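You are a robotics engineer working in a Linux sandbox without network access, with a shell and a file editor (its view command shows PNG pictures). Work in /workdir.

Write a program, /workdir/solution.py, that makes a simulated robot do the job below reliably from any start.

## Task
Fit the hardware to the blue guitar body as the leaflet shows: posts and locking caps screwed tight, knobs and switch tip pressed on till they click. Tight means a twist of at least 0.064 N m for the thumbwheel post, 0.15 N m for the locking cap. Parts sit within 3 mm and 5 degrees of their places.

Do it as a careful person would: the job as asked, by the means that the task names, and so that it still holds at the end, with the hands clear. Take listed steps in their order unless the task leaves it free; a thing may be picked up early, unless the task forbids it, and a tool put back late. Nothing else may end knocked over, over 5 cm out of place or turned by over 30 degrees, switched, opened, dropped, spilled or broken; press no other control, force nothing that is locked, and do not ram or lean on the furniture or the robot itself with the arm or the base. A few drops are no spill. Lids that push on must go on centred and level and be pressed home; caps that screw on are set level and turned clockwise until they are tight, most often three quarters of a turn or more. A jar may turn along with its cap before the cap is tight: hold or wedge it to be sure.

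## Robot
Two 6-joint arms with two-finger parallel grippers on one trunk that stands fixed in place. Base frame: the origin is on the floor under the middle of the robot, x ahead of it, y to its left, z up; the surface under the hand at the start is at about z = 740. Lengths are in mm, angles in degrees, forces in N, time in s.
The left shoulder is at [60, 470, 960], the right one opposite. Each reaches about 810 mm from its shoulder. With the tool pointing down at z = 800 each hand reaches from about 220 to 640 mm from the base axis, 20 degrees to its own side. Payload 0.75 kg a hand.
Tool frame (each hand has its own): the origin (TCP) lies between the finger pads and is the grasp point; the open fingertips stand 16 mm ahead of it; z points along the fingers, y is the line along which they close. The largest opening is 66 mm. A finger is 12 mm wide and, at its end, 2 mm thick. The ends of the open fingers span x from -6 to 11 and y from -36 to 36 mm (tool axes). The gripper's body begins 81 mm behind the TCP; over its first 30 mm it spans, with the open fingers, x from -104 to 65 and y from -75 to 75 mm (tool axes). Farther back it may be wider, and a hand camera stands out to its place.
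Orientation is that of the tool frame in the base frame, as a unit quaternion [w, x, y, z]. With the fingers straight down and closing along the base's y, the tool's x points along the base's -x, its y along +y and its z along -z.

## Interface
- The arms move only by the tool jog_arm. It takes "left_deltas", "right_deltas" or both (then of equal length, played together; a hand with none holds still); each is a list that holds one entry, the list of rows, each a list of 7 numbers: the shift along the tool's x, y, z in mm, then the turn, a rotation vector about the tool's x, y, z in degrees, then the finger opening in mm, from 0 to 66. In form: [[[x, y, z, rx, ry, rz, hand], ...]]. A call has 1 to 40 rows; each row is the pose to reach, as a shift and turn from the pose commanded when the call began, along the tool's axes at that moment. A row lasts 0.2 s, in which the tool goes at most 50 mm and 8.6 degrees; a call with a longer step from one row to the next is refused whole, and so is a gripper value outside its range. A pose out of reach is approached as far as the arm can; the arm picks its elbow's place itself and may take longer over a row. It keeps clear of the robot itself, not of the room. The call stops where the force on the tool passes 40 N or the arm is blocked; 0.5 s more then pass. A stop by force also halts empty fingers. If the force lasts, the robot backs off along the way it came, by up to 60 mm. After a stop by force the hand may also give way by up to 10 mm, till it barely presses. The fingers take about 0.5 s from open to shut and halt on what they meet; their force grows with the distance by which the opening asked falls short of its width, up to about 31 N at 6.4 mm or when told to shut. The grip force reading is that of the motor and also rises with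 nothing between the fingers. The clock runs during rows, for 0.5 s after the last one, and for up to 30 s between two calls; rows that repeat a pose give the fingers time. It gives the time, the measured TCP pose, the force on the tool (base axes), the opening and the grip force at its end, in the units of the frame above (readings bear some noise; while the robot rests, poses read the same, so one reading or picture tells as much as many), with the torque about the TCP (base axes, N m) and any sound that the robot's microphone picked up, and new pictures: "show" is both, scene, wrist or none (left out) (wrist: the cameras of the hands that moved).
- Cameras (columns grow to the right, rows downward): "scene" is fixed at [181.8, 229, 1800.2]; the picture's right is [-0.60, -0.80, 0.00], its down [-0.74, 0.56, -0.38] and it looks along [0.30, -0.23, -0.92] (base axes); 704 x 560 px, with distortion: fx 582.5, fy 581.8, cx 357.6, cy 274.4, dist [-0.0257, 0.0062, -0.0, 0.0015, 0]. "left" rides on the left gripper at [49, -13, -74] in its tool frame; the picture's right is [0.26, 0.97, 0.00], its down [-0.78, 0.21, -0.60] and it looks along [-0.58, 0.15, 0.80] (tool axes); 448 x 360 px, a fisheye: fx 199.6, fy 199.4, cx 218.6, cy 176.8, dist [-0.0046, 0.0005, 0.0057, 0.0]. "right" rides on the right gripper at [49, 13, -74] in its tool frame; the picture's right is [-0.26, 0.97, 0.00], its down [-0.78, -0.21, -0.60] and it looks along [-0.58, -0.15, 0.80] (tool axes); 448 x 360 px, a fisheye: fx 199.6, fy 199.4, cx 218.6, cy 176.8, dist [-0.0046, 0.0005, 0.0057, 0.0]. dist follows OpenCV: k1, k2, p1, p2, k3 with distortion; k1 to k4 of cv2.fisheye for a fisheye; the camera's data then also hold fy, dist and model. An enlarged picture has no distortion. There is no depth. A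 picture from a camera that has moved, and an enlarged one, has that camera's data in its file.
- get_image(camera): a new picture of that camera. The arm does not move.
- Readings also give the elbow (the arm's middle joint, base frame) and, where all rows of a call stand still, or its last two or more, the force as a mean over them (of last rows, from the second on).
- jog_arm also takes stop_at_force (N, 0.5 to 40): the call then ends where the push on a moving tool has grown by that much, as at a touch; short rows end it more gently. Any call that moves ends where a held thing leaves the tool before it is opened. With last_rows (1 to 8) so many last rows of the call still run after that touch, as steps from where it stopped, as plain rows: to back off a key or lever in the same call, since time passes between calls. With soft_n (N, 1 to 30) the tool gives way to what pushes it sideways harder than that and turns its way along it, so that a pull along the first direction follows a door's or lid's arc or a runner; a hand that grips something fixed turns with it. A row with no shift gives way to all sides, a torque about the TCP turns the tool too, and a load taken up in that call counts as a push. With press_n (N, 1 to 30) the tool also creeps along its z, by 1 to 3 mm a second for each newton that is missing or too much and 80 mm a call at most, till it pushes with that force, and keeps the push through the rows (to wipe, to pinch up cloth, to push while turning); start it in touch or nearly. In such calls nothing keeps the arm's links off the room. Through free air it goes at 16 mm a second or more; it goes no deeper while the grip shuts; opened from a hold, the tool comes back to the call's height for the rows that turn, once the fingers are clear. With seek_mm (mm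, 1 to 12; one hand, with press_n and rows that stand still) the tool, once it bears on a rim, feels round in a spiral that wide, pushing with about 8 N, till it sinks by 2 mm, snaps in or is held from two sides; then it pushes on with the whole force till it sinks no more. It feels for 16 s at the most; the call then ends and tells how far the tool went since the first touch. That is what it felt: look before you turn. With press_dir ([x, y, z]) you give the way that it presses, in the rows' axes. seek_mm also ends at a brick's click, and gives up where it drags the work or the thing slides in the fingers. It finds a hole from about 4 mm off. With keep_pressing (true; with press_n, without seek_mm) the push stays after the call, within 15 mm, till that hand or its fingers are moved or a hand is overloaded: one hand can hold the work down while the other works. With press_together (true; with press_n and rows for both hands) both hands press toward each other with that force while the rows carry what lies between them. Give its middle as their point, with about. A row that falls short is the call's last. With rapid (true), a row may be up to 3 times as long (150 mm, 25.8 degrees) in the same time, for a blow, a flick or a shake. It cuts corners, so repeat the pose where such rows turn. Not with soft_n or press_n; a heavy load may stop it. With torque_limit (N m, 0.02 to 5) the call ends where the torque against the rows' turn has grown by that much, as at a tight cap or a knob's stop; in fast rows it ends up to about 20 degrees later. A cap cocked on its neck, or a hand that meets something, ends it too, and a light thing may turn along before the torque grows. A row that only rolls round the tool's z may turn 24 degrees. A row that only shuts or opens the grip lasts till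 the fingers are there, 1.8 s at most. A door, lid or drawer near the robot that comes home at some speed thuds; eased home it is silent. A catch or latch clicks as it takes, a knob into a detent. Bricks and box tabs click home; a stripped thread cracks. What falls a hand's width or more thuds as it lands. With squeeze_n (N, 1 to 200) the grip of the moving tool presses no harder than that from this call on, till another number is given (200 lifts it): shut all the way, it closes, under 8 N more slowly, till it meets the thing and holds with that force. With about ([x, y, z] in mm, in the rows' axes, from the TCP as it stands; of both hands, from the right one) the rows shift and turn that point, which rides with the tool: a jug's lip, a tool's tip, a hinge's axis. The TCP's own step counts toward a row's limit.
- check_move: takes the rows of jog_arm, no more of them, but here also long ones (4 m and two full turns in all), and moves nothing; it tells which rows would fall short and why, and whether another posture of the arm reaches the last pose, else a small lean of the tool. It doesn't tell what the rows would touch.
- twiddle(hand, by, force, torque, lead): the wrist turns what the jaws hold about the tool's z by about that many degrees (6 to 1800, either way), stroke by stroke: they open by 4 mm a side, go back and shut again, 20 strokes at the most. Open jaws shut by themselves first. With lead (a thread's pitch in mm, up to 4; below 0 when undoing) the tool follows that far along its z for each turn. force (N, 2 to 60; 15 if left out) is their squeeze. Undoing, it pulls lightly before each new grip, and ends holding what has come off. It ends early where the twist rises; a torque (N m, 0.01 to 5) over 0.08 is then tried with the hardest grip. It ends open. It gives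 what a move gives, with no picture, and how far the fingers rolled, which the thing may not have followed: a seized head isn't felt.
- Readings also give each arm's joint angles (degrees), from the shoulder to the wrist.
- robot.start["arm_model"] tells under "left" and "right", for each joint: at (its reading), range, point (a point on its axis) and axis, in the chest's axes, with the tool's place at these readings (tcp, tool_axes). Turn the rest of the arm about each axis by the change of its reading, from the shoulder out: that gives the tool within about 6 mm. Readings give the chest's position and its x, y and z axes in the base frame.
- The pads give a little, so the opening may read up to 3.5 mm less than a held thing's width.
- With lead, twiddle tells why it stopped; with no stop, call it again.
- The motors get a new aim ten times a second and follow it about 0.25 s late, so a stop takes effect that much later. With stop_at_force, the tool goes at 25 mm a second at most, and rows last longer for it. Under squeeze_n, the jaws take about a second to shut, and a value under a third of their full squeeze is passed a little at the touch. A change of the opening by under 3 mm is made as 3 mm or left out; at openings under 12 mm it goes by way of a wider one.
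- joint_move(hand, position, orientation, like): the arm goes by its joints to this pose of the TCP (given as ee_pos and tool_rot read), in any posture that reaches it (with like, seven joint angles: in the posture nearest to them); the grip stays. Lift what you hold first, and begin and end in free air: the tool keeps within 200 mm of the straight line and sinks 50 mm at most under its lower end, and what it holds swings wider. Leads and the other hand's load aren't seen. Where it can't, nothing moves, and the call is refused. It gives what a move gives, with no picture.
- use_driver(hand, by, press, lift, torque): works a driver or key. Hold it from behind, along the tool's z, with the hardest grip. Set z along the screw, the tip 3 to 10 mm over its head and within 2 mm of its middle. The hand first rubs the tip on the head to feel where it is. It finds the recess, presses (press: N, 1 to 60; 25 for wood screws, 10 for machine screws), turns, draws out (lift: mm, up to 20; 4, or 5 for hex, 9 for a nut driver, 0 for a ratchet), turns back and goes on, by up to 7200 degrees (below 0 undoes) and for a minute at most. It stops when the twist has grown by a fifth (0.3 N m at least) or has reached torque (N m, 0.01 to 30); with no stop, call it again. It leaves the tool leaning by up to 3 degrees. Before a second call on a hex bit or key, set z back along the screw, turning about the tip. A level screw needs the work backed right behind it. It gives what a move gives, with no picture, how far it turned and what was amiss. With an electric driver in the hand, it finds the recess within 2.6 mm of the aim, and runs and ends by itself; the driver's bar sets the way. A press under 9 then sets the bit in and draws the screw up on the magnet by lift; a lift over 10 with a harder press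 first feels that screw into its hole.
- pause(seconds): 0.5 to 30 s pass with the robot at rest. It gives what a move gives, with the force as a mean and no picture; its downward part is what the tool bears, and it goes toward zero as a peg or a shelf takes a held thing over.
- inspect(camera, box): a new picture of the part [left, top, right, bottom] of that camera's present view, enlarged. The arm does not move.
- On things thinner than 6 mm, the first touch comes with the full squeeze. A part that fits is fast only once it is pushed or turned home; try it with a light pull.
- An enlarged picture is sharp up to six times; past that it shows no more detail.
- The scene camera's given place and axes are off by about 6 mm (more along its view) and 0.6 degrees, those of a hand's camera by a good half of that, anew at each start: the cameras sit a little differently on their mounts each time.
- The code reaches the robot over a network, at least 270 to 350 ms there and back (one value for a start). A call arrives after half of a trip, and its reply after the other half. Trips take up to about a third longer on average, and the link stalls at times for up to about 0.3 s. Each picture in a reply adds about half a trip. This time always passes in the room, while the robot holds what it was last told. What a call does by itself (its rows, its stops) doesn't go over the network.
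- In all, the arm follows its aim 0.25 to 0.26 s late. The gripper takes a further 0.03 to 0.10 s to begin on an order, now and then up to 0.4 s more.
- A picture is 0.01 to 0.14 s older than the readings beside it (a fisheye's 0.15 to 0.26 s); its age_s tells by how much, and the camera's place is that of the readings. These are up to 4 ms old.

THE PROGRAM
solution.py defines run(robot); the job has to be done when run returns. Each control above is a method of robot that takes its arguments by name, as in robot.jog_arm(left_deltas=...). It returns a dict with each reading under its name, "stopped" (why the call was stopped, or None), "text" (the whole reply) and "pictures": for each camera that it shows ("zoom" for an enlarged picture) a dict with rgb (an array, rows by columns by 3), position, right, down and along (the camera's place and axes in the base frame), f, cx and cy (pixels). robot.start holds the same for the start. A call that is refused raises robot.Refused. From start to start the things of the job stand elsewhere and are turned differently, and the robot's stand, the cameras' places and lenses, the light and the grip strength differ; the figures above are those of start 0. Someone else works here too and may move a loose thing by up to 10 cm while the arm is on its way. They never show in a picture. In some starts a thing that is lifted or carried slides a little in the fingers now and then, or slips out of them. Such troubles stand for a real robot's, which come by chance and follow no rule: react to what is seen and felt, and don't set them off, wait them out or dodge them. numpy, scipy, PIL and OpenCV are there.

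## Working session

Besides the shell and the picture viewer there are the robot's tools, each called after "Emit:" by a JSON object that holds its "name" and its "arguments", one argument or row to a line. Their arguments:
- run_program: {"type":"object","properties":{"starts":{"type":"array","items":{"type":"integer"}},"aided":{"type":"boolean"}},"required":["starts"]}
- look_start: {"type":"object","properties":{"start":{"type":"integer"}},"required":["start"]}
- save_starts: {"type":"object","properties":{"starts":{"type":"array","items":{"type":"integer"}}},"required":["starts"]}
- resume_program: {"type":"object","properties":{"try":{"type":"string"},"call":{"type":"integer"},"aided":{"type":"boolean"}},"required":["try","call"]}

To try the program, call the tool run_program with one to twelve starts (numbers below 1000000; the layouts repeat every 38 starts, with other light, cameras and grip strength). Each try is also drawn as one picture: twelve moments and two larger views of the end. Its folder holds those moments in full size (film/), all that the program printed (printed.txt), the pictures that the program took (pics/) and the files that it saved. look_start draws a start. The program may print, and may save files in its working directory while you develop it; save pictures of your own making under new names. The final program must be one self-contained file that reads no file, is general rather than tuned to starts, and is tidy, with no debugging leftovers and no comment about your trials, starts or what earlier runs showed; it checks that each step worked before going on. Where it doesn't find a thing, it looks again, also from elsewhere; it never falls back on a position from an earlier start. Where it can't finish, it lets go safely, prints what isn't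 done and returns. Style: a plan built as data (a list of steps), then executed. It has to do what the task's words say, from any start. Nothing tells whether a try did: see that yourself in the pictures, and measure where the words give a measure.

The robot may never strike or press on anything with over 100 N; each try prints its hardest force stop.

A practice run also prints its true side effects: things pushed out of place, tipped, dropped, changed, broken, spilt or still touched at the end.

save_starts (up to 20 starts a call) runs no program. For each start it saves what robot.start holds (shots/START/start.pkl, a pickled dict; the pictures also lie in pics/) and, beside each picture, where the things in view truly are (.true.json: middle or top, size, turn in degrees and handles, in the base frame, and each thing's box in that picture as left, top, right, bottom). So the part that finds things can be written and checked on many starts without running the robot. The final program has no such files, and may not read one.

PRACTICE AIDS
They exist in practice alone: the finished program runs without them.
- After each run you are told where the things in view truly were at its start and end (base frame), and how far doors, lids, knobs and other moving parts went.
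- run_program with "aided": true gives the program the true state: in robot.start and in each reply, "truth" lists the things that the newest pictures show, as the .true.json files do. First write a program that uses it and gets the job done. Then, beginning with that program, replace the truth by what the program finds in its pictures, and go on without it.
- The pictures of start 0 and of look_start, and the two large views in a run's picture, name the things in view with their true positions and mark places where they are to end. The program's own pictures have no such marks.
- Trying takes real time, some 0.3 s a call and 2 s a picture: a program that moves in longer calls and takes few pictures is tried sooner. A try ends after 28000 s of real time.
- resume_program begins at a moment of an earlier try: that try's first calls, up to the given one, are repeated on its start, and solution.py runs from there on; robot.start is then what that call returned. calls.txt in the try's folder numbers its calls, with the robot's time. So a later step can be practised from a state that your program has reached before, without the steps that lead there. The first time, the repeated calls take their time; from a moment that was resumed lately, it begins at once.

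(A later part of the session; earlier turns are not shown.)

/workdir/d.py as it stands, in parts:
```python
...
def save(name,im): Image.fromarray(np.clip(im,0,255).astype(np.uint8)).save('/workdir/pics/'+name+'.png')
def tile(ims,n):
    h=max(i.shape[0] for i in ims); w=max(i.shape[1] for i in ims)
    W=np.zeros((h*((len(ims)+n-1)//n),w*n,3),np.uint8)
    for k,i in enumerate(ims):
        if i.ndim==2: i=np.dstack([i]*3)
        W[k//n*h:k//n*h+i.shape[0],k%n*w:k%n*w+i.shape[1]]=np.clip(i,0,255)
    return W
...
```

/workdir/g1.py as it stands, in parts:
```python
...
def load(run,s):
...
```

```bash
cd /workdir; cat d.py g1.py g7.py; cat exp/base.py exp/e5.py
```

```text
import sys,pickle,json,os,glob,time
from PIL import Image
for _f in sorted(glob.glob('/workdir/s/*.py')): exec(compile(open(_f).read(),_f,'exec'))
np.set_printoptions(precision=2,suppress=True,linewidth=200)
def save(name,im): Image.fromarray(np.clip(im,0,255).astype(np.uint8)).save('/workdir/pics/'+name+'.png')
def tile(ims,n):
    h=max(i.shape[0] for i in ims); w=max(i.shape[1] for i in ims)
    W=np.zeros((h*((len(ims)+n-1)//n),w*n,3),np.uint8)
    for k,i in enumerate(ims):
        if i.ndim==2: i=np.dstack([i]*3)
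        W[k//n*h:k//n*h+i.shape[0],k%n*w:k%n*w+i.shape[1]]=np.clip(i,0,255)
    return W
def draw(v,items,text='',k=1,crop=None):
    im=cv2.resize(v.rgb,None,fx=k,fy=k,interpolation=cv2.INTER_CUBIC).copy()
    for i,(sh,T) in enumerate(items):
        e=v.edges_of(sh,T)
        for u in e.pixels: 
            a=np.round((u+.5)*k-.5).astype(int); im[a[1],a[0]]=[(0,255,0),(255,0,255),(0,255,255),(255,255,0)][i%4]
    if crop is not None:
        c,r=crop; c=np.clip((np.array(c)*k).astype(int),r,np.array(im.shape[1::-1])-r); im=im[c[1]-r:c[1]+r,c[0]-r:c[0]+r].copy()
    cv2.putText(im,text,(3,14),0,.45,(0,0,0),3); cv2.putText(im,text,(3,14),0,.45,(255,255,255),1); return im
def ortho(v,z,x0,x1,y0,y1,s):
    A,B=np.meshgrid(np.arange(x1,x0,-s),np.arange(y1,y0,-s),indexing='ij')
    return cv2.remap(v.rgb,v.project(np.stack([A,B,np.full_like(A,z,float)],-1)).astype(np.float32),None,cv2.INTER_LINEAR)
OFF={0:(0,0),1:(50,0),2:(50,-100),3:(50,-100),4:(100,0),5:(50,0),6:(100,-150),7:(50,0),8:(0,-100),9:(50,-100),10:(50,-50),11:(50,0),12:(100,0),13:(0,-100),14:(0,0),15:(0,-50),16:(0,0),17:(50,-50),18:(0,0),19:(100,-50)}
from scipy.spatial import cKDTree
def tune(build,p0,sd,groups,reaches=(8,6,4,3,3,3),quiet=False):
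    """groups: list of dict(views=[(view,key)], pose, cov, exp); build(p,key)->Shape"""
    p=np.array(p0,float); n=len(p); sd=np.broadcast_to(sd,n)
    for reach in reaches:
        keys={k for g in groups for v,k in g['views']}
        S={k:build(p,k) for k in keys}; SP={k:[build(p+.02*np.eye(n)[j],k) for j in range(n)] for k in keys}
        H=np.diag(1/sd**2); b=(p0-p)/sd**2; subs=[]; sc=[]
        for g in groups:
            T=g['pose']; Js=[];ws=[];rs=[]
            for v,k in g['views']:
                e=v.edges_of(S[k],T)
                if not len(e.points): continue
                off,st=v.edges_near(e,reach); sg=reach/3.2; m=st*np.exp(-.5*(off/sg)**2); w=m.sum(1)/(m.sum(1)+.15)*e.weights/sg**2; r=(m*off).sum(1)/(m.sum(1)+1e-9)
                sc.append(np.average(m.max(1),weights=e.weights))
                J=np.zeros((len(r),n))
                for j in range(n):
                    e2=v.edges_of(SP[k][j],T); dd,i=cKDTree(np.c_[e2.points,abs(e2.normals)*3]).query(np.c_[e.points,abs(e.normals)*3])
                    J[:,j]=np.clip(((e2.pixels[i]-e.pixels)*e.normals).sum(1)/.02,-60,60)*(dd<3)*(abs((e2.normals[i]*e.normals).sum(1))>.98)
                    J[abs(J[:,j])>4*norm(e.slopes,axis=1),j]=0
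                Js.append(np.c_[J,e.slopes,np.radians(np.cross(e.points-T[:3,3],e.slopes)),e.outward]); ws.append(w); rs.append(r)
            J=np.vstack(Js); w=np.concatenate(ws)/4; r=np.concatenate(rs)
            A=J.T@(J*w[:,None]); c=J.T@(w*r); P=np.eye(7)/.25**2; cov=np.array(g['cov'],float); P[:6,:6]=np.linalg.inv(np.diag(cov**2) if cov.ndim==1 else cov)
            A[n:,n:]+=P; c[n:]+=P@np.r_[change_to(g['exp'],T),0]
            H+=A[:n,:n]-A[:n,n:]@np.linalg.solve(A[n:,n:],A[n:,:n]); b+=c[:n]-A[:n,n:]@np.linalg.solve(A[n:,n:],c[n:]); subs.append((A,c))
        x=np.linalg.solve(H,b); p+=x
        for g,(A,c) in zip(groups,subs):
            y=np.linalg.solve(A[n:,n:],c[n:]-A[n:,:n]@x); g['pose']=moved(g['pose'],y[:6]); g['bloom']=y[6]
    if not quiet: print('p',p,'\n  sd',np.sqrt(np.diag(np.linalg.inv(H))),'score',np.mean(sc).round(2))
    return p
from d import *
OUT=np.load('outline1.npy').astype(float)
def body(OUT,cav=(35.5,19.5),c2=(0,-87.8)):
    return Shape([],[np.c_[OUT,np.zeros(len(OUT))],oblong(*cav,0),oblong(*cav,0,c2)],4)
Shape.radius=0
def finger(w,s):
    P=np.array([(x,s*(w/2+y),z) for z,xs,ys in ((16,(-2.5,8),(0,2)),(-34,(-19,24.5),(3,22)),(-75,(-30,30),(3,45))) for x in xs for y in ys]); return P
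def fingers(w): return Shape([finger(w,1),finger(w,-1),block(45,90,-110,-75,(-10,0))],spacing=3)
F66=fingers(66)
def blue(rgb):
    c=rgb.astype(np.float32); return np.clip((c[...,2]-c[...,0]-8)/(c[...,2]+20)*5,0,1)
def locate(v,C):
    s=4; im=ortho(v,0,-400,400,-500,500,s).astype(np.float32)
    A,B=np.meshgrid(np.arange(400,-400,-s),np.arange(500,-500,-s),indexing='ij')
    ok=v.shows(np.c_[A.ravel(),B.ravel(),np.zeros(A.size)]).reshape(A.shape)
    sc=((2*blue(im)-1)*(im.max(2)>70)*ok).astype(np.float32); best=(-1e9,)
    for yaw in range(-12,13,4):
        t=np.zeros((120,120),np.float32); cv2.fillPoly(t,[np.round(60-(OUT@turn(Z*yaw)[:2,:2].T)[:,::-1]/s).astype(np.int32)],1)
        r=cv2.matchTemplate(sc,t,cv2.TM_CCORR); i,j=np.unravel_index(r.argmax(),r.shape)
        best=max(best,(r.max(),yaw,400-s*(i+60),500-s*(j+60)))
    return pose((best[2],best[3],0),turn(Z*best[1]))
def sgn(h): s=SIDES[h]; return np.array([s,1,1,s,1,s])
def readpose(r,h):
    w,x,y,z=r[h+'_tool_rot']; return pose(np.array(r[h+'_ee_pos'])-[60,-470*SIDES[h],960],Rotation.from_quat([x,y,z,w]).as_matrix())
def readq(r,h):
    q=np.array(r[h+'_joint angles'])[[0,1,3,4,5,6]]*sgn(h); J=jacobian(q); w=np.r_[[1/.05]*3,[1/.05]*3]
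    return q+np.linalg.lstsq(np.vstack([J*w[:,None],np.eye(6)/.035]),np.r_[change_to(readpose(r,h),forward(q))*w,np.zeros(6)],rcond=None)[0]
def campose(p,h):
    u,_,vt=np.linalg.svd(np.array([p['right'],p['down'],p['along']]).T); return pose(np.array(p['position'])-[60,-470*SIDES[h],960],u@vt)
def load(run,s):
    log=pickle.load(open(f'runs/{run}_start{s}/log.pkl','rb')); D={h:[] for h in SIDES}; E={h:[] for h in SIDES}
    for n,k,r,t,cmd,tag in log:
        for h in SIDES:
            if h in r.get('pictures',{}): E[h].append((campose(r['pictures'][h],h)@inverse(MOUNTS[h]))[:3,3]-readpose(r,h)[:3,3])
    for n,k,r,t,cmd,tag in log:
        if 'left_grip_width' in r: w={h:r[h+'_grip_width'] for h in SIDES}
        for c,p in r.get('pictures',{}).items():
            h=k['camera'] if c=='zoom' else c
            if h=='scene' or not E[h]: continue
            D[h].append(dict(tag=tag,zoom=c=='zoom',p=p,w=w[h],q=backward(pose(-np.mean(E[h],0))@campose(p,h)@inverse(MOUNTS[h]))))
    return D
def calibrate(D,h,s,B,verbose=False):
    c=Calibration(h,pose(np.array([60,-470*SIDES[h],960])-[445+OFF[s][0],-6+OFF[s][1],793])); used=[]
    for i,d in enumerate([d for d in D if d['tag']=='cal']+[d for d in D if d['tag']=='survey' and not d['zoom']]):
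        v=View(d['p'],c.camera(d['q']),[(F66,c.tool(d['q']),2)]); T=np.eye(4)
        if i<4:
            T=locate(v,c); v.use(blue(v.rgb)*100); T=fit([v],B,T,[30,30,10,5,5,5],30).pose; v.use(v.rgb)
        f=fit([v],B,T,[30,30,10,5,5,5],8)
        if verbose: print(i,change_to(f.pose,np.eye(4)),round(f.score,2),round(f.seen))
        if f.score>.35 and f.seen>25:
            c.note(d['q'],inverse(v.camera)@f.pose,c.weigh(f,v.eye,c.PLAY)); c.solve(); used.append((d,v,f))
    return c,used
if __name__=='__main__':
    B=body(OUT); D=load('007',19); ims=[]
    for h in SIDES:
        t=time.time(); c,used=calibrate(D[h],h,19,B,True); print(c.errors,time.time()-t); print(np.sqrt(np.diag(c.covariance)))
        ims+=[draw(v,[(B,f.pose)]) for d,v,f in used[::2]]
    save('a',tile(ims,4))
from g1 import *
ALL=pickle.load(open('all.pkl','rb'))
C={h:c for run,s,h,c,u,f in ALL if run=='004'}
D=load('005',0); Zs=[]
for h in SIDES:
    for d in D[h]:
        if d['zoom']: v=View(d['p'],C[h].camera(d['q']),[(fingers(d['w']),C[h].tool(d['q']),3)]); Zs.append(v)
def G(i,p,R,cov=(1.5,1.5,.7,.2,.2,3)):
    return [dict(views=[(Zs[k],0)],pose=pose(p,R),exp=pose(p,R),cov=cov) for k in i]
def W(x,y,z): return np.array([x-445,y+6,z-793.])
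def saddle(p,k):
    a,b,h,a2,b2,H=p; return Shape([np.vstack([block(a,b,0,h),oblong(a2,b2,H)])],spacing=.5)
def ring(p,k):
    a,b,r,ai,bi,h=p; return Shape([block(a,b,0,h,radius=r)],[oblong(ai,bi,h)],2)
def pickup(p,k):
    a,b,t,a1,b1,r1,h1,a2,b2,yc,h2,pit,pr,h3=p
    return Shape([block(a,b,0,t),block(a1,b1,t,h1,radius=r1)]+[block(a2,b2,h1,h2,(0,s*yc),b2-.01) for s in (1,-1)],[circle(pr,h3,((i-2.5)*pit,s*yc),12) for i in range(6) for s in (1,-1)],1.5)
def bridge(p,k):
    a,b,h,a1,b1,H,pit,pa,pb,r=p
    return Shape([block(a,b,0,h,radius=b-1),block(a1,b1,h,H,radius=1)],[oblong(pa,pb,H,((i-2.5)*pit,0)) for i in range(6)]+[circle(r,h,(s*43,0),16) for s in (1,-1)],1)
def tail(p,k):
    a,b,h,r,rr=p; return Shape([block(a,b,0,h,radius=rr)],[circle(r,h,(s*43,0),16) for s in (1,-1)],1.5)
def post(p,k):
    r0,z1,R,z2,r2,H,c=p; return Shape([lathe((r0,0),(r0,z1)),lathe((R,z1),(R,z2)),lathe((r2,z2),(r2,H-1.5),(r2-c,H))])
def cap(p,k):
    R,h,r,H=p; return Shape([lathe((R,0),(R,h),(r,H))])
def knob(p,k):
    R,R2,h,r,H,rs=p; return Shape([lathe((R,0),(R2,h),(r,H))],[circle(rs,H+.1)])
def tip(p,k):
    r0,r1,h,r2,H=p; return Shape([lathe((r0,0),(r1,h),(r2,H))],[circle(2.3,0)[::-1]],.7)
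def lying(c,yaw,half): R=turn(Z*yaw)@turn(Y*90); return c-R[:,2]*half,R
J={'saddle':(saddle,[4,3,10.5,3.5,.6,14],[.1,.1,2,1,1,.1],G((0,2,3),W(489,276,749),turn(Z*149))),
 'ring':(ring,[45,23.5,3,35.5,19.5,7],[.1,.1,2,2,2,.2],G((4,5,6),W(402,255,749),turn(Z*60))),
 'pickup':(pickup,[35,19,1.5,34,18,4,24,34,9,9,26.5,10.2,2.3,27],[.1,.1,1,2,2,3,3,2,2,2,1,1,1,.2],G((8,),W(637,371,740),turn(Z*95))+G((7,),W(640,252,744.5),turn(Z*11)@turn(Y*8),(1.5,1.5,1,2,3,3))),
 'bridge':(bridge,[51,7,6,34,8,12,10.4,4.3,3.3,2.4],[.1,1,2,3,.3,.2,1,1,1,1],G((14,15,16,17,18,20),W(526,-266,749),turn(Z*-13))),
 'tail':(tail,[53,9,13,3.7,8],[.1,.3,.2,1,1],G((14,16,18,19,20),W(537,-325,749),turn(Z*20))),
 'post':(post,[2.5,9,11,15,2,27,.7],[1,2,.1,2,1,.2,1],G((21,22,24),*lying(W(317,-303,760),-24+180,13.5),(2,2,1,1,1,8))),
 'cap':(cap,[10,10.5,8.5,12],[.1,2,2,.2],G((19,23),W(513,-434,749),np.eye(3))),
 'knob':(knob,[11,11,14,9.5,16,7.5],2,G((24,26,30,33),W(376,-280,749),np.eye(3))),
 'tip':(tip,[3.7,4.7,13,3.3,18],2,G((25,26,27),*lying(W(335,-238,753.5),190,9),(2,2,.5,2,2,15))),
}
ims=[]
for name in sys.argv[1:]:
    b,p0,sd,gs=J[name]; S=b(p0,0)
    for g in gs:
        v=g['views'][0][0]; best=None
        for yaw in ((0,) if name not in('post','tip') else range(0,360,20)):
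            c=apply(g['pose'],(0,0,S.points[:,2].max()/2)); T=pose(c)@pose(rotation=turn(Z*yaw))@pose(-c)@g['pose']
            for dx,dy in itertools.product((-3,0,3),repeat=2):
                f=fit([v],S,pose((dx,dy,0))@T,np.array(g['cov'])*[2,2,1,1,1,1],10)
                if best is None or f.score>best.score: best=f
        g['pose']=g['exp']=best.pose
    print(name); p=tune(b,p0,sd,gs,(6,5,4,3,3,3)); S=b(p,0)
    for g in gs:
        v=g['views'][0][0]; print('   ',g['pose'][:3,3],turn_of(g['pose']),round(g['bloom'],2)); u=v.project(apply(g['pose'],S.points)); k=min(4,360/np.ptp(u,axis=0).max()); k=max(k,1)
        ims.append(draw(v,[(S,g['pose'])],name,k,(np.clip(u,0,448).mean(0),222)))
save('a',tile(ims,4))
import pickle, time, os, sys
class Rig:
    def __init__(s, robot):
        s.robot=robot; s.log=[]; s.r=robot.start; s.grip={'left':66,'right':66}
        s.cmd={h:read_pose(s.r,h) for h in SIDE}
        s.log.append(('start',{},s.r,0,dict(s.cmd),None)); s.tag=None
    def call(s,name,**k):
        t=time.time()
        r=getattr(s.robot,name)(**k)
        if 'left_ee_pos' in r: s.r=r
        s.log.append((name,k,r,time.time()-t,dict(s.cmd),s.tag))
        return r
    def rows(s,paths,**k):
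        n=max(len(p) for p in paths.values())
        for i0 in range(0,n,40):
            kw={}
            for h,P in paths.items():
                P=(P+[P[-1]]*(n-len(P)))[i0:i0+40]
                C=inv(s.cmd[h])
                kw[h+'_deltas']=[[[float(a) for a in [*(C@T)[:3,3],*logr((C@T)[:3,:3]),s.grip[h]]] for T in P]]
                s.cmd[h]=P[-1]
            r=s.call('jog_arm',**kw,**(k if i0+40>=n else {}))
            if r['stopped']: print('stopped',r['stopped'])
        return r
    def path(s,h,T,step=40,ang=7.5):
        q0=ik(h,s.cmd[h]); q1=ik(h,T)
        assert q1 is not None,('unreachable',h,T)
        for n in range(1,200):
            P=[fk(h,q0+(q1-q0)*i/n) for i in range(n+1)]
            if all(np.linalg.norm(a[:3,3]-b[:3,3])<step and np.linalg.norm(logr(a[:3,:3].T@b[:3,:3]))<ang for a,b in zip(P,P[1:])): break
        return P[1:]+[P[-1]]
    def go(s,show=None,**Ts):
        return s.rows({h:s.path(h,T) for h,T in Ts.items()},**({'show':show} if show else {}))
    def zoom(s,cam,P,z):
        p=dict(s.robot.start['pictures'][cam]); v=View(p)
        if cam!='scene': v.T=read_pose(s.r,cam)@inv(read_pose(s.robot.start,cam))@v.T
        u=v.project(P); H,W=p['rgb'].shape[:2]; w,hh=W/z/2,H/z/2
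        u=np.clip(u,[w,hh],[W-w,H-hh])
        return s.call('inspect',camera=cam,box=[int(round(a)) for a in [u[0]-w,u[1]-hh,u[0]+w,u[1]+hh]])
    def dump(s): pickle.dump(s.log,open('log.pkl','wb'))
def which(robot):
    for s in range(20):
        st=pickle.load(open(f'/workdir/shots/{s}/start.pkl','rb'))
        if np.allclose(st['pictures']['scene']['position'],robot.start['pictures']['scene']['position'],atol=.5): return s
OFF={0:(0,0),1:(50,0),2:(50,-100),3:(50,-100),4:(100,0),5:(50,0),6:(100,-100),7:(50,0),8:(0,-100),9:(50,-100),10:(50,-50),11:(50,0),12:(100,0),13:(0,-100),14:(0,0),15:(0,-50),16:(0,0),17:(50,-50),18:(0,0),19:(100,-50)}
def run(robot):
    g=Rig(robot); s=which(robot); print('start',s)
    try: {0:noise,1:hyst}.get(s,survey)(g,s)
    finally: g.dump()
L,R='left','right'
def noise(g,s):
    T={L:tool([470,120,870],0,15),R:tool([500,-470,860],0,0)}
    g.go(**T)
    def at(d,n=1,**k): return g.rows({h:[pose(p=d)@T[h]]*n for h in T},**k)
    at([0,0,1.5])
    g.tag='zero1'
    for i in range(14): at([0,0,1.5])
    g.tag='zero8'
    for i in range(8): at([0,0,1.5],8)
    for tag,k in (('tiny',{}),('tinystop',dict(stop_at_force=30))):
        g.tag=tag
        for a in list(range(1,13))+list(range(11,-1,-1)): at([0,a*.2,1.5],**k)
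    g.tag='grip'
    for i in range(6):
        g.grip={L:40+10*(i%2),R:40+10*(i%2)}; at([0,0,1.5],2)
    g.tag='other'
    for i in range(6): g.rows({L:[pose(p=[0,0,1.5+i])@T[L]]})
    g.tag='back'
    for n in (1,6):
        g.tag='back%d'%n
        for i in range(10): g.rows({h:[pose(p=[0,4,1.5])@T[h]]*2+[pose(p=[0,0,1.5])@T[h]]*n for h in T})
    g.tag='joint'
    for i in range(8):
        for d in (6,0):
            U=pose(p=[0,d,1.5])@T[R]; x,y,z,w=Rot.from_matrix(U[:3,:3]).as_quat(); g.cmd[R]=U
            g.call('joint_move',hand=R,position=U[:3,3].tolist(),orientation=[w,x,y,z])
    g.tag='soft'
    for a in list(range(1,8))+list(range(6,-1,-1)): g.rows({R:[pose(p=[0,a*.2,1.5])@T[R]]},soft_n=30)
def hyst(g,s):
    g.go(right=tool([330,-450,1000],0))
    dq=np.array([0.16,1.01,-0.38,-1.7,1.64,2.64]); P=np.array([452.,38,793]); a=az(L,P)
    T=fk(L,ik(L,tool(P+[0,0,45],a,0))-dq); g.go(left=pose(p=[0,0,40])@T); g.go(left=T)
    M=read_pose(g.r,L); Pr=(M@inv(fk(L,ik(L,M)+dq))@np.r_[P,1])[:3]
    for tag,ax,st,n in (('tan',rz(a)[:,1],.6,7),('rad',rz(a)[:,0],1.2,6),('z',np.array([0,0,1.]),1.5,6)):
        g.tag=tag
        for i in list(range(1,n+1))+list(range(n-1,-n//2-1,-1)):
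            g.rows({L:[pose(p=ax*st*i)@T]}); g.zoom(L,Pr,3)
def survey(g,s):
    ox,oy=OFF[s]
    def view(h,x,y,z=1000):
        for lean in range(-10,50,5):
            a=az(h,[x,y,0])*.5
            T=tool([0,0,0],a,lean); d=T[:3,:3]@unit([-.42,0,.9]); c=np.array([x,y,749.])-d*(z-749)
            T[:3,3]=c-T[:3,:3]@[49,0,-74]
            w=T[:3,3]-199.74*T[:3,2]-shoulder(h)
            if np.linalg.norm(w)<580: return T
    g.tag='fing'
    for x in (300,410,520,630):
        g.tag='survey'
        g.go(left=view(L,x+ox,320+oy),right=view(R,x+ox,-330+oy),show='wrist')
        for h in SIDE: g.call('inspect',camera=h,box=[104,0,344,192])
    C=np.array([445+ox,-10+oy,793.])
    for h in SIDE:
        o=R if h==L else L
        g.tag=None; g.go(**{o:tool([330,-430*SIDE[o],1000],0),h:tool([400,-250*SIDE[h]+oy,980],0)})
        g.tag='cal'; a=az(h,C); u=rz(a)[:,0]
        for back,z,yaw,lean in ((60,940,0,0),(70,880,80,10),(20,900,150,-25),(90,930,-75,15),(30,880,-140,-30),(150,900,0,35),(120,980,0,-20),(10,870,20,40)):
            yaw=a-yaw*SIDE[h]
            for extra in range(0,200,10):
                T=tool(np.r_[C[:2],z]-u*(back+extra),yaw,lean)
                if np.linalg.norm(T[:3,3]-199.74*T[:3,2]-shoulder(h))<585: break
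            if np.abs(ik(h,T)[[3,5]]).max()>170: print('skip',yaw); continue
            g.go(**{h:T},show='wrist')
            if back==60:
                g.tag='fing'
                g.call('inspect',camera=h,box=[145,80,295,200])
                g.grip[h]=20; g.rows({h:[T]*3}); g.call('inspect',camera=h,box=[182,98,257,158]); g.grip[h]=66
                g.tag='cal'
```

```bash
cd /workdir; python g7.py bridge tail cap knob tip; nproc; free -g
```

```text
bridge
p [51.06  7.91  5.55 34.61  8.02 11.6  10.55  4.21  3.44  2.5 ] 
  sd [0.08 0.04 0.05 0.08 0.03 0.06 0.02 0.03 0.03 0.06] score 0.72
    [  84.47 -259.93  -43.19] [ -0.02   0.07 -13.6 ] 0.07
    [  84.67 -259.77  -42.53] [ -0.23  -0.72 -13.62] -0.28
    [  83.83 -260.91  -43.09] [ -0.12   0.01 -13.48] 0.28
    [  83.78 -260.32  -42.79] [ -0.23   0.17 -13.14] 0.14
    [  84.54 -259.82  -43.39] [  0.3   -0.14 -13.4 ] -0.06
    [  83.97 -261.07  -42.94] [  0.33   0.14 -13.23] 0.07
tail
p [52.99  8.75 12.74  3.88  7.92] 
  sd [0.09 0.06 0.11 0.08 0.3 ] score 0.76
    [  95.73 -319.21  -44.58] [-0.07 -0.04 20.04] -0.11
    [  95.64 -318.56  -44.68] [ 0.72 -0.46 20.58] -0.31
    [  95.8  -319.01  -44.49] [-0.06 -0.22 20.27] -0.29
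    [  94.59 -317.79  -45.16] [ 0.42  0.   20.38] -0.29
    [  93.82 -315.42  -47.23] [-0.43 -0.43 20.19] 0.1
cap
2
               total        used        free      shared  buff/cache   available
Mem:               3           0           3           0           0           3
Swap:              0           0           0Traceback (most recent call last):
  File "/workdir/g7.py", line 53, in <module>
    print(name); p=tune(b,p0,sd,gs,(6,5,4,3,3,3)); S=b(p,0)
                   ~~~~^^^^^^^^^^^^^^^^^^^^^^^^^^
  File "/workdir/d.py", line 47, in tune
    J=np.vstack(Js); w=np.concatenate(ws)/4; r=np.concatenate(rs)
    return _nx.concatenate(arrs, 0, dtype=dtype, casting=casting)
           ~~~~~~~~~~~~~~~^^^^^^^^^^^^^^^^^^^^^^^^^^^^^^^^^^^^^^^
ValueError: need at least one array to concatenate
```

View /workdir/start0/pics/000_scene.png

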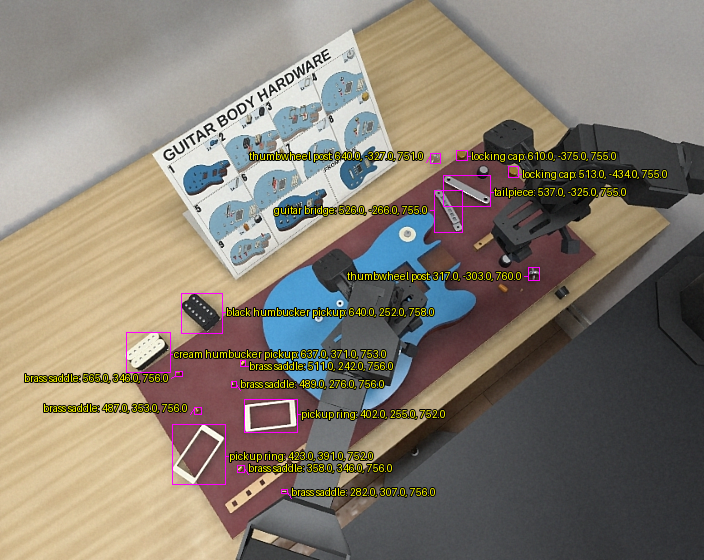

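```bash
cd /workdir; cat > g8.py <<'E'
from g1 import *
D=load('005',0); Zs=[d['p']['rgb'] for h in SIDES for d in D[h] if d['zoom']]
print(len(Zs))
def lab(i):
    im=Zs[i].copy(); cv2.putText(im,str(i),(3,20),0,.7,(255,255,0),2); return im
save('a',tile([lab(i) for i in (14,15,16,17,18,19,20,21)],4))
save('b',tile([lab(i) for i in (22,23,24,25,26,27,28,29,30,31,32,33)],4))
E
python g8.py; ls pics
```

```text
38
a.png
b.png
c.png
d.png
m0.png
m1.png
o.png
z0.png
z1.png
z2.png
z3.png
```

View /workdir/pics/a.png

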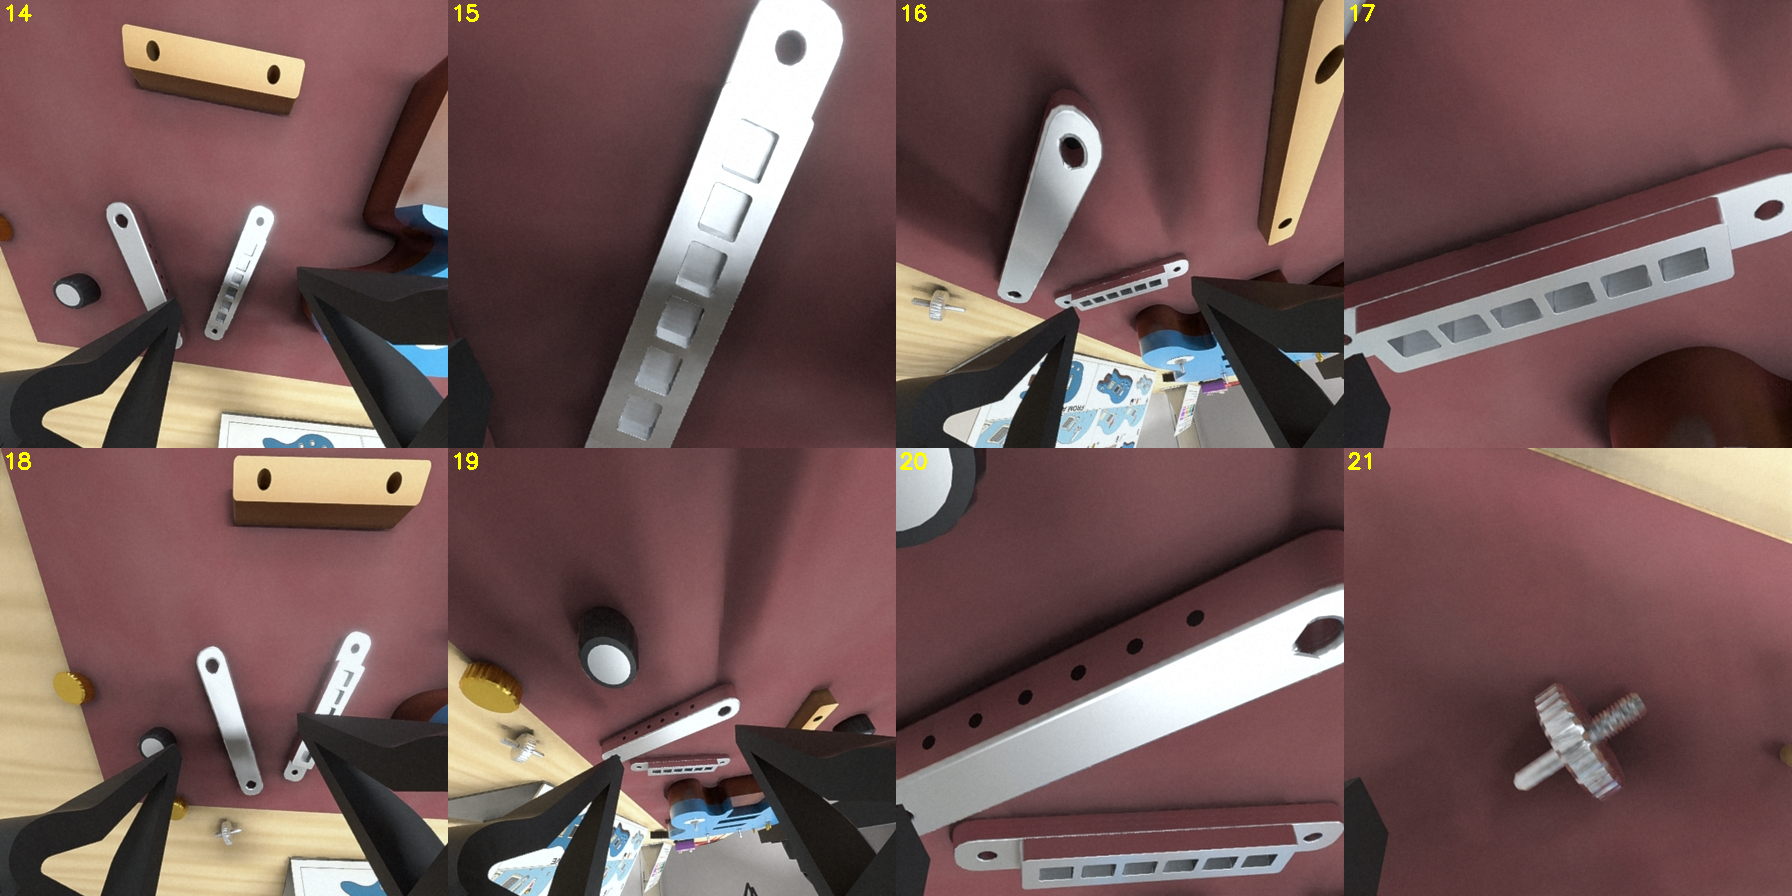

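View /workdir/pics/b.png

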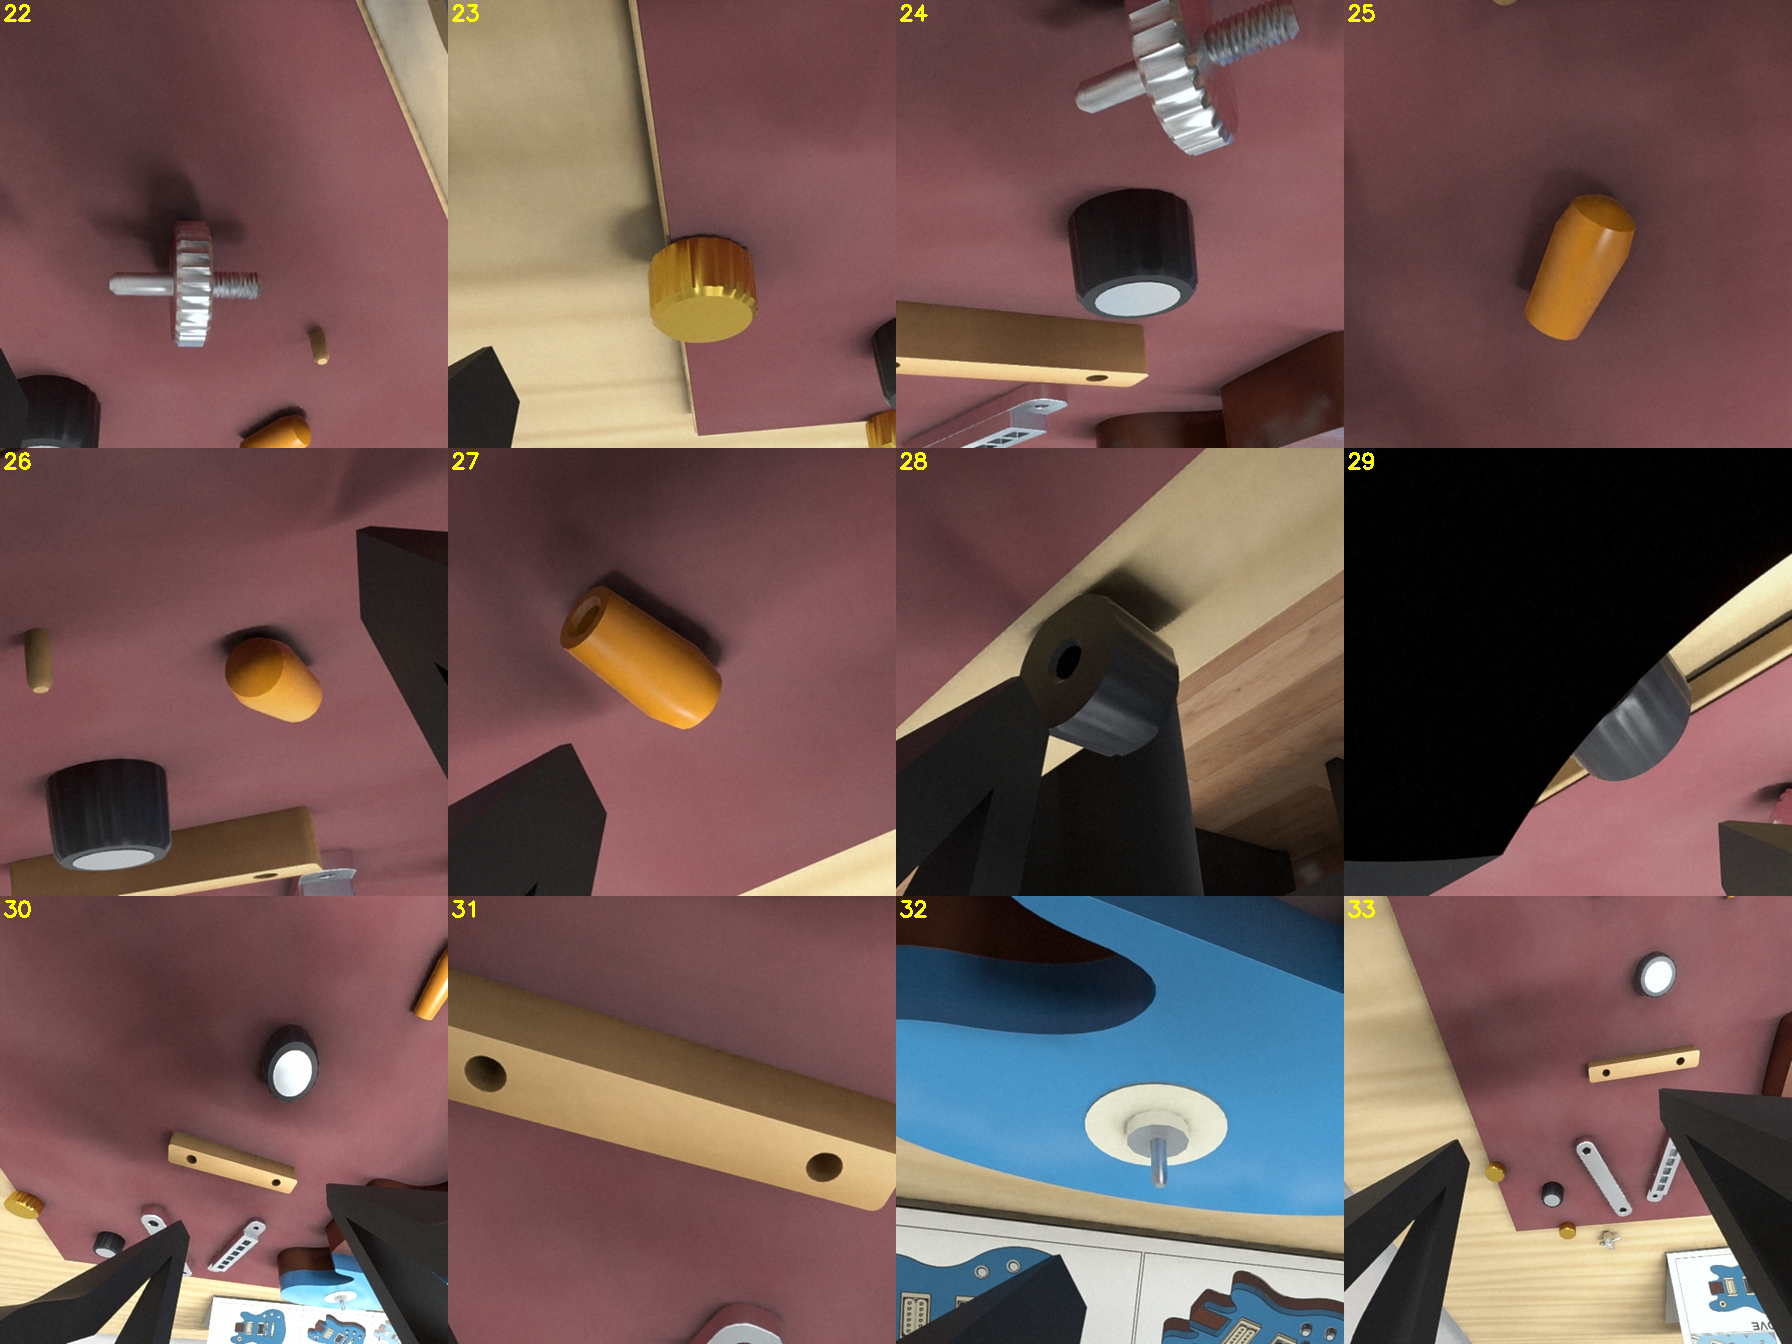

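```bash
cd /workdir; cat > g8.py <<'E'
from g1 import *
ims=[]
for s in (2,6,10):
    D=load('007',s)
    for h in SIDES:
        ims+=[d['p']['rgb'] for d in D[h] if d['zoom'] and d['tag']=='survey']
print([i.shape for i in ims][:3])
save('a',tile(ims[:16],4))
D=load('005',0); Zs=[d['p']['rgb'] for h in SIDES for d in D[h] if d['zoom']]
save('b',tile(Zs[:14],4))
E
python g8.py; cat g4.py
```

```text
[(448, 448, 3), (448, 448, 3), (448, 448, 3)]
from g1 import *
O=np.load('outline2.npy')*1.0023; B=body(O,(35.5,19.5),(0,-88))
Calibration.SPREAD[:]=np.r_[40,40,4,2,.7,.8,3,3,3,1e-3,.05,.1,.3,.3,.3,3.5,3.5,4,.3,.3,.3]
ALL=[]
for run,S in (('007',(2,4,6,8,10,11,12,15,18,19)),('004',(0,))):
    for s in S:
        D=load(run,s)
        for h in SIDES:
            c,used=calibrate(D[h],h,s,B); ALL.append((run,s,h,c,[(d,f) for d,v,f in used],[d for d in D[h] if d['tag']=='fing']))
pickle.dump(ALL,open('all.pkl','wb'))
```

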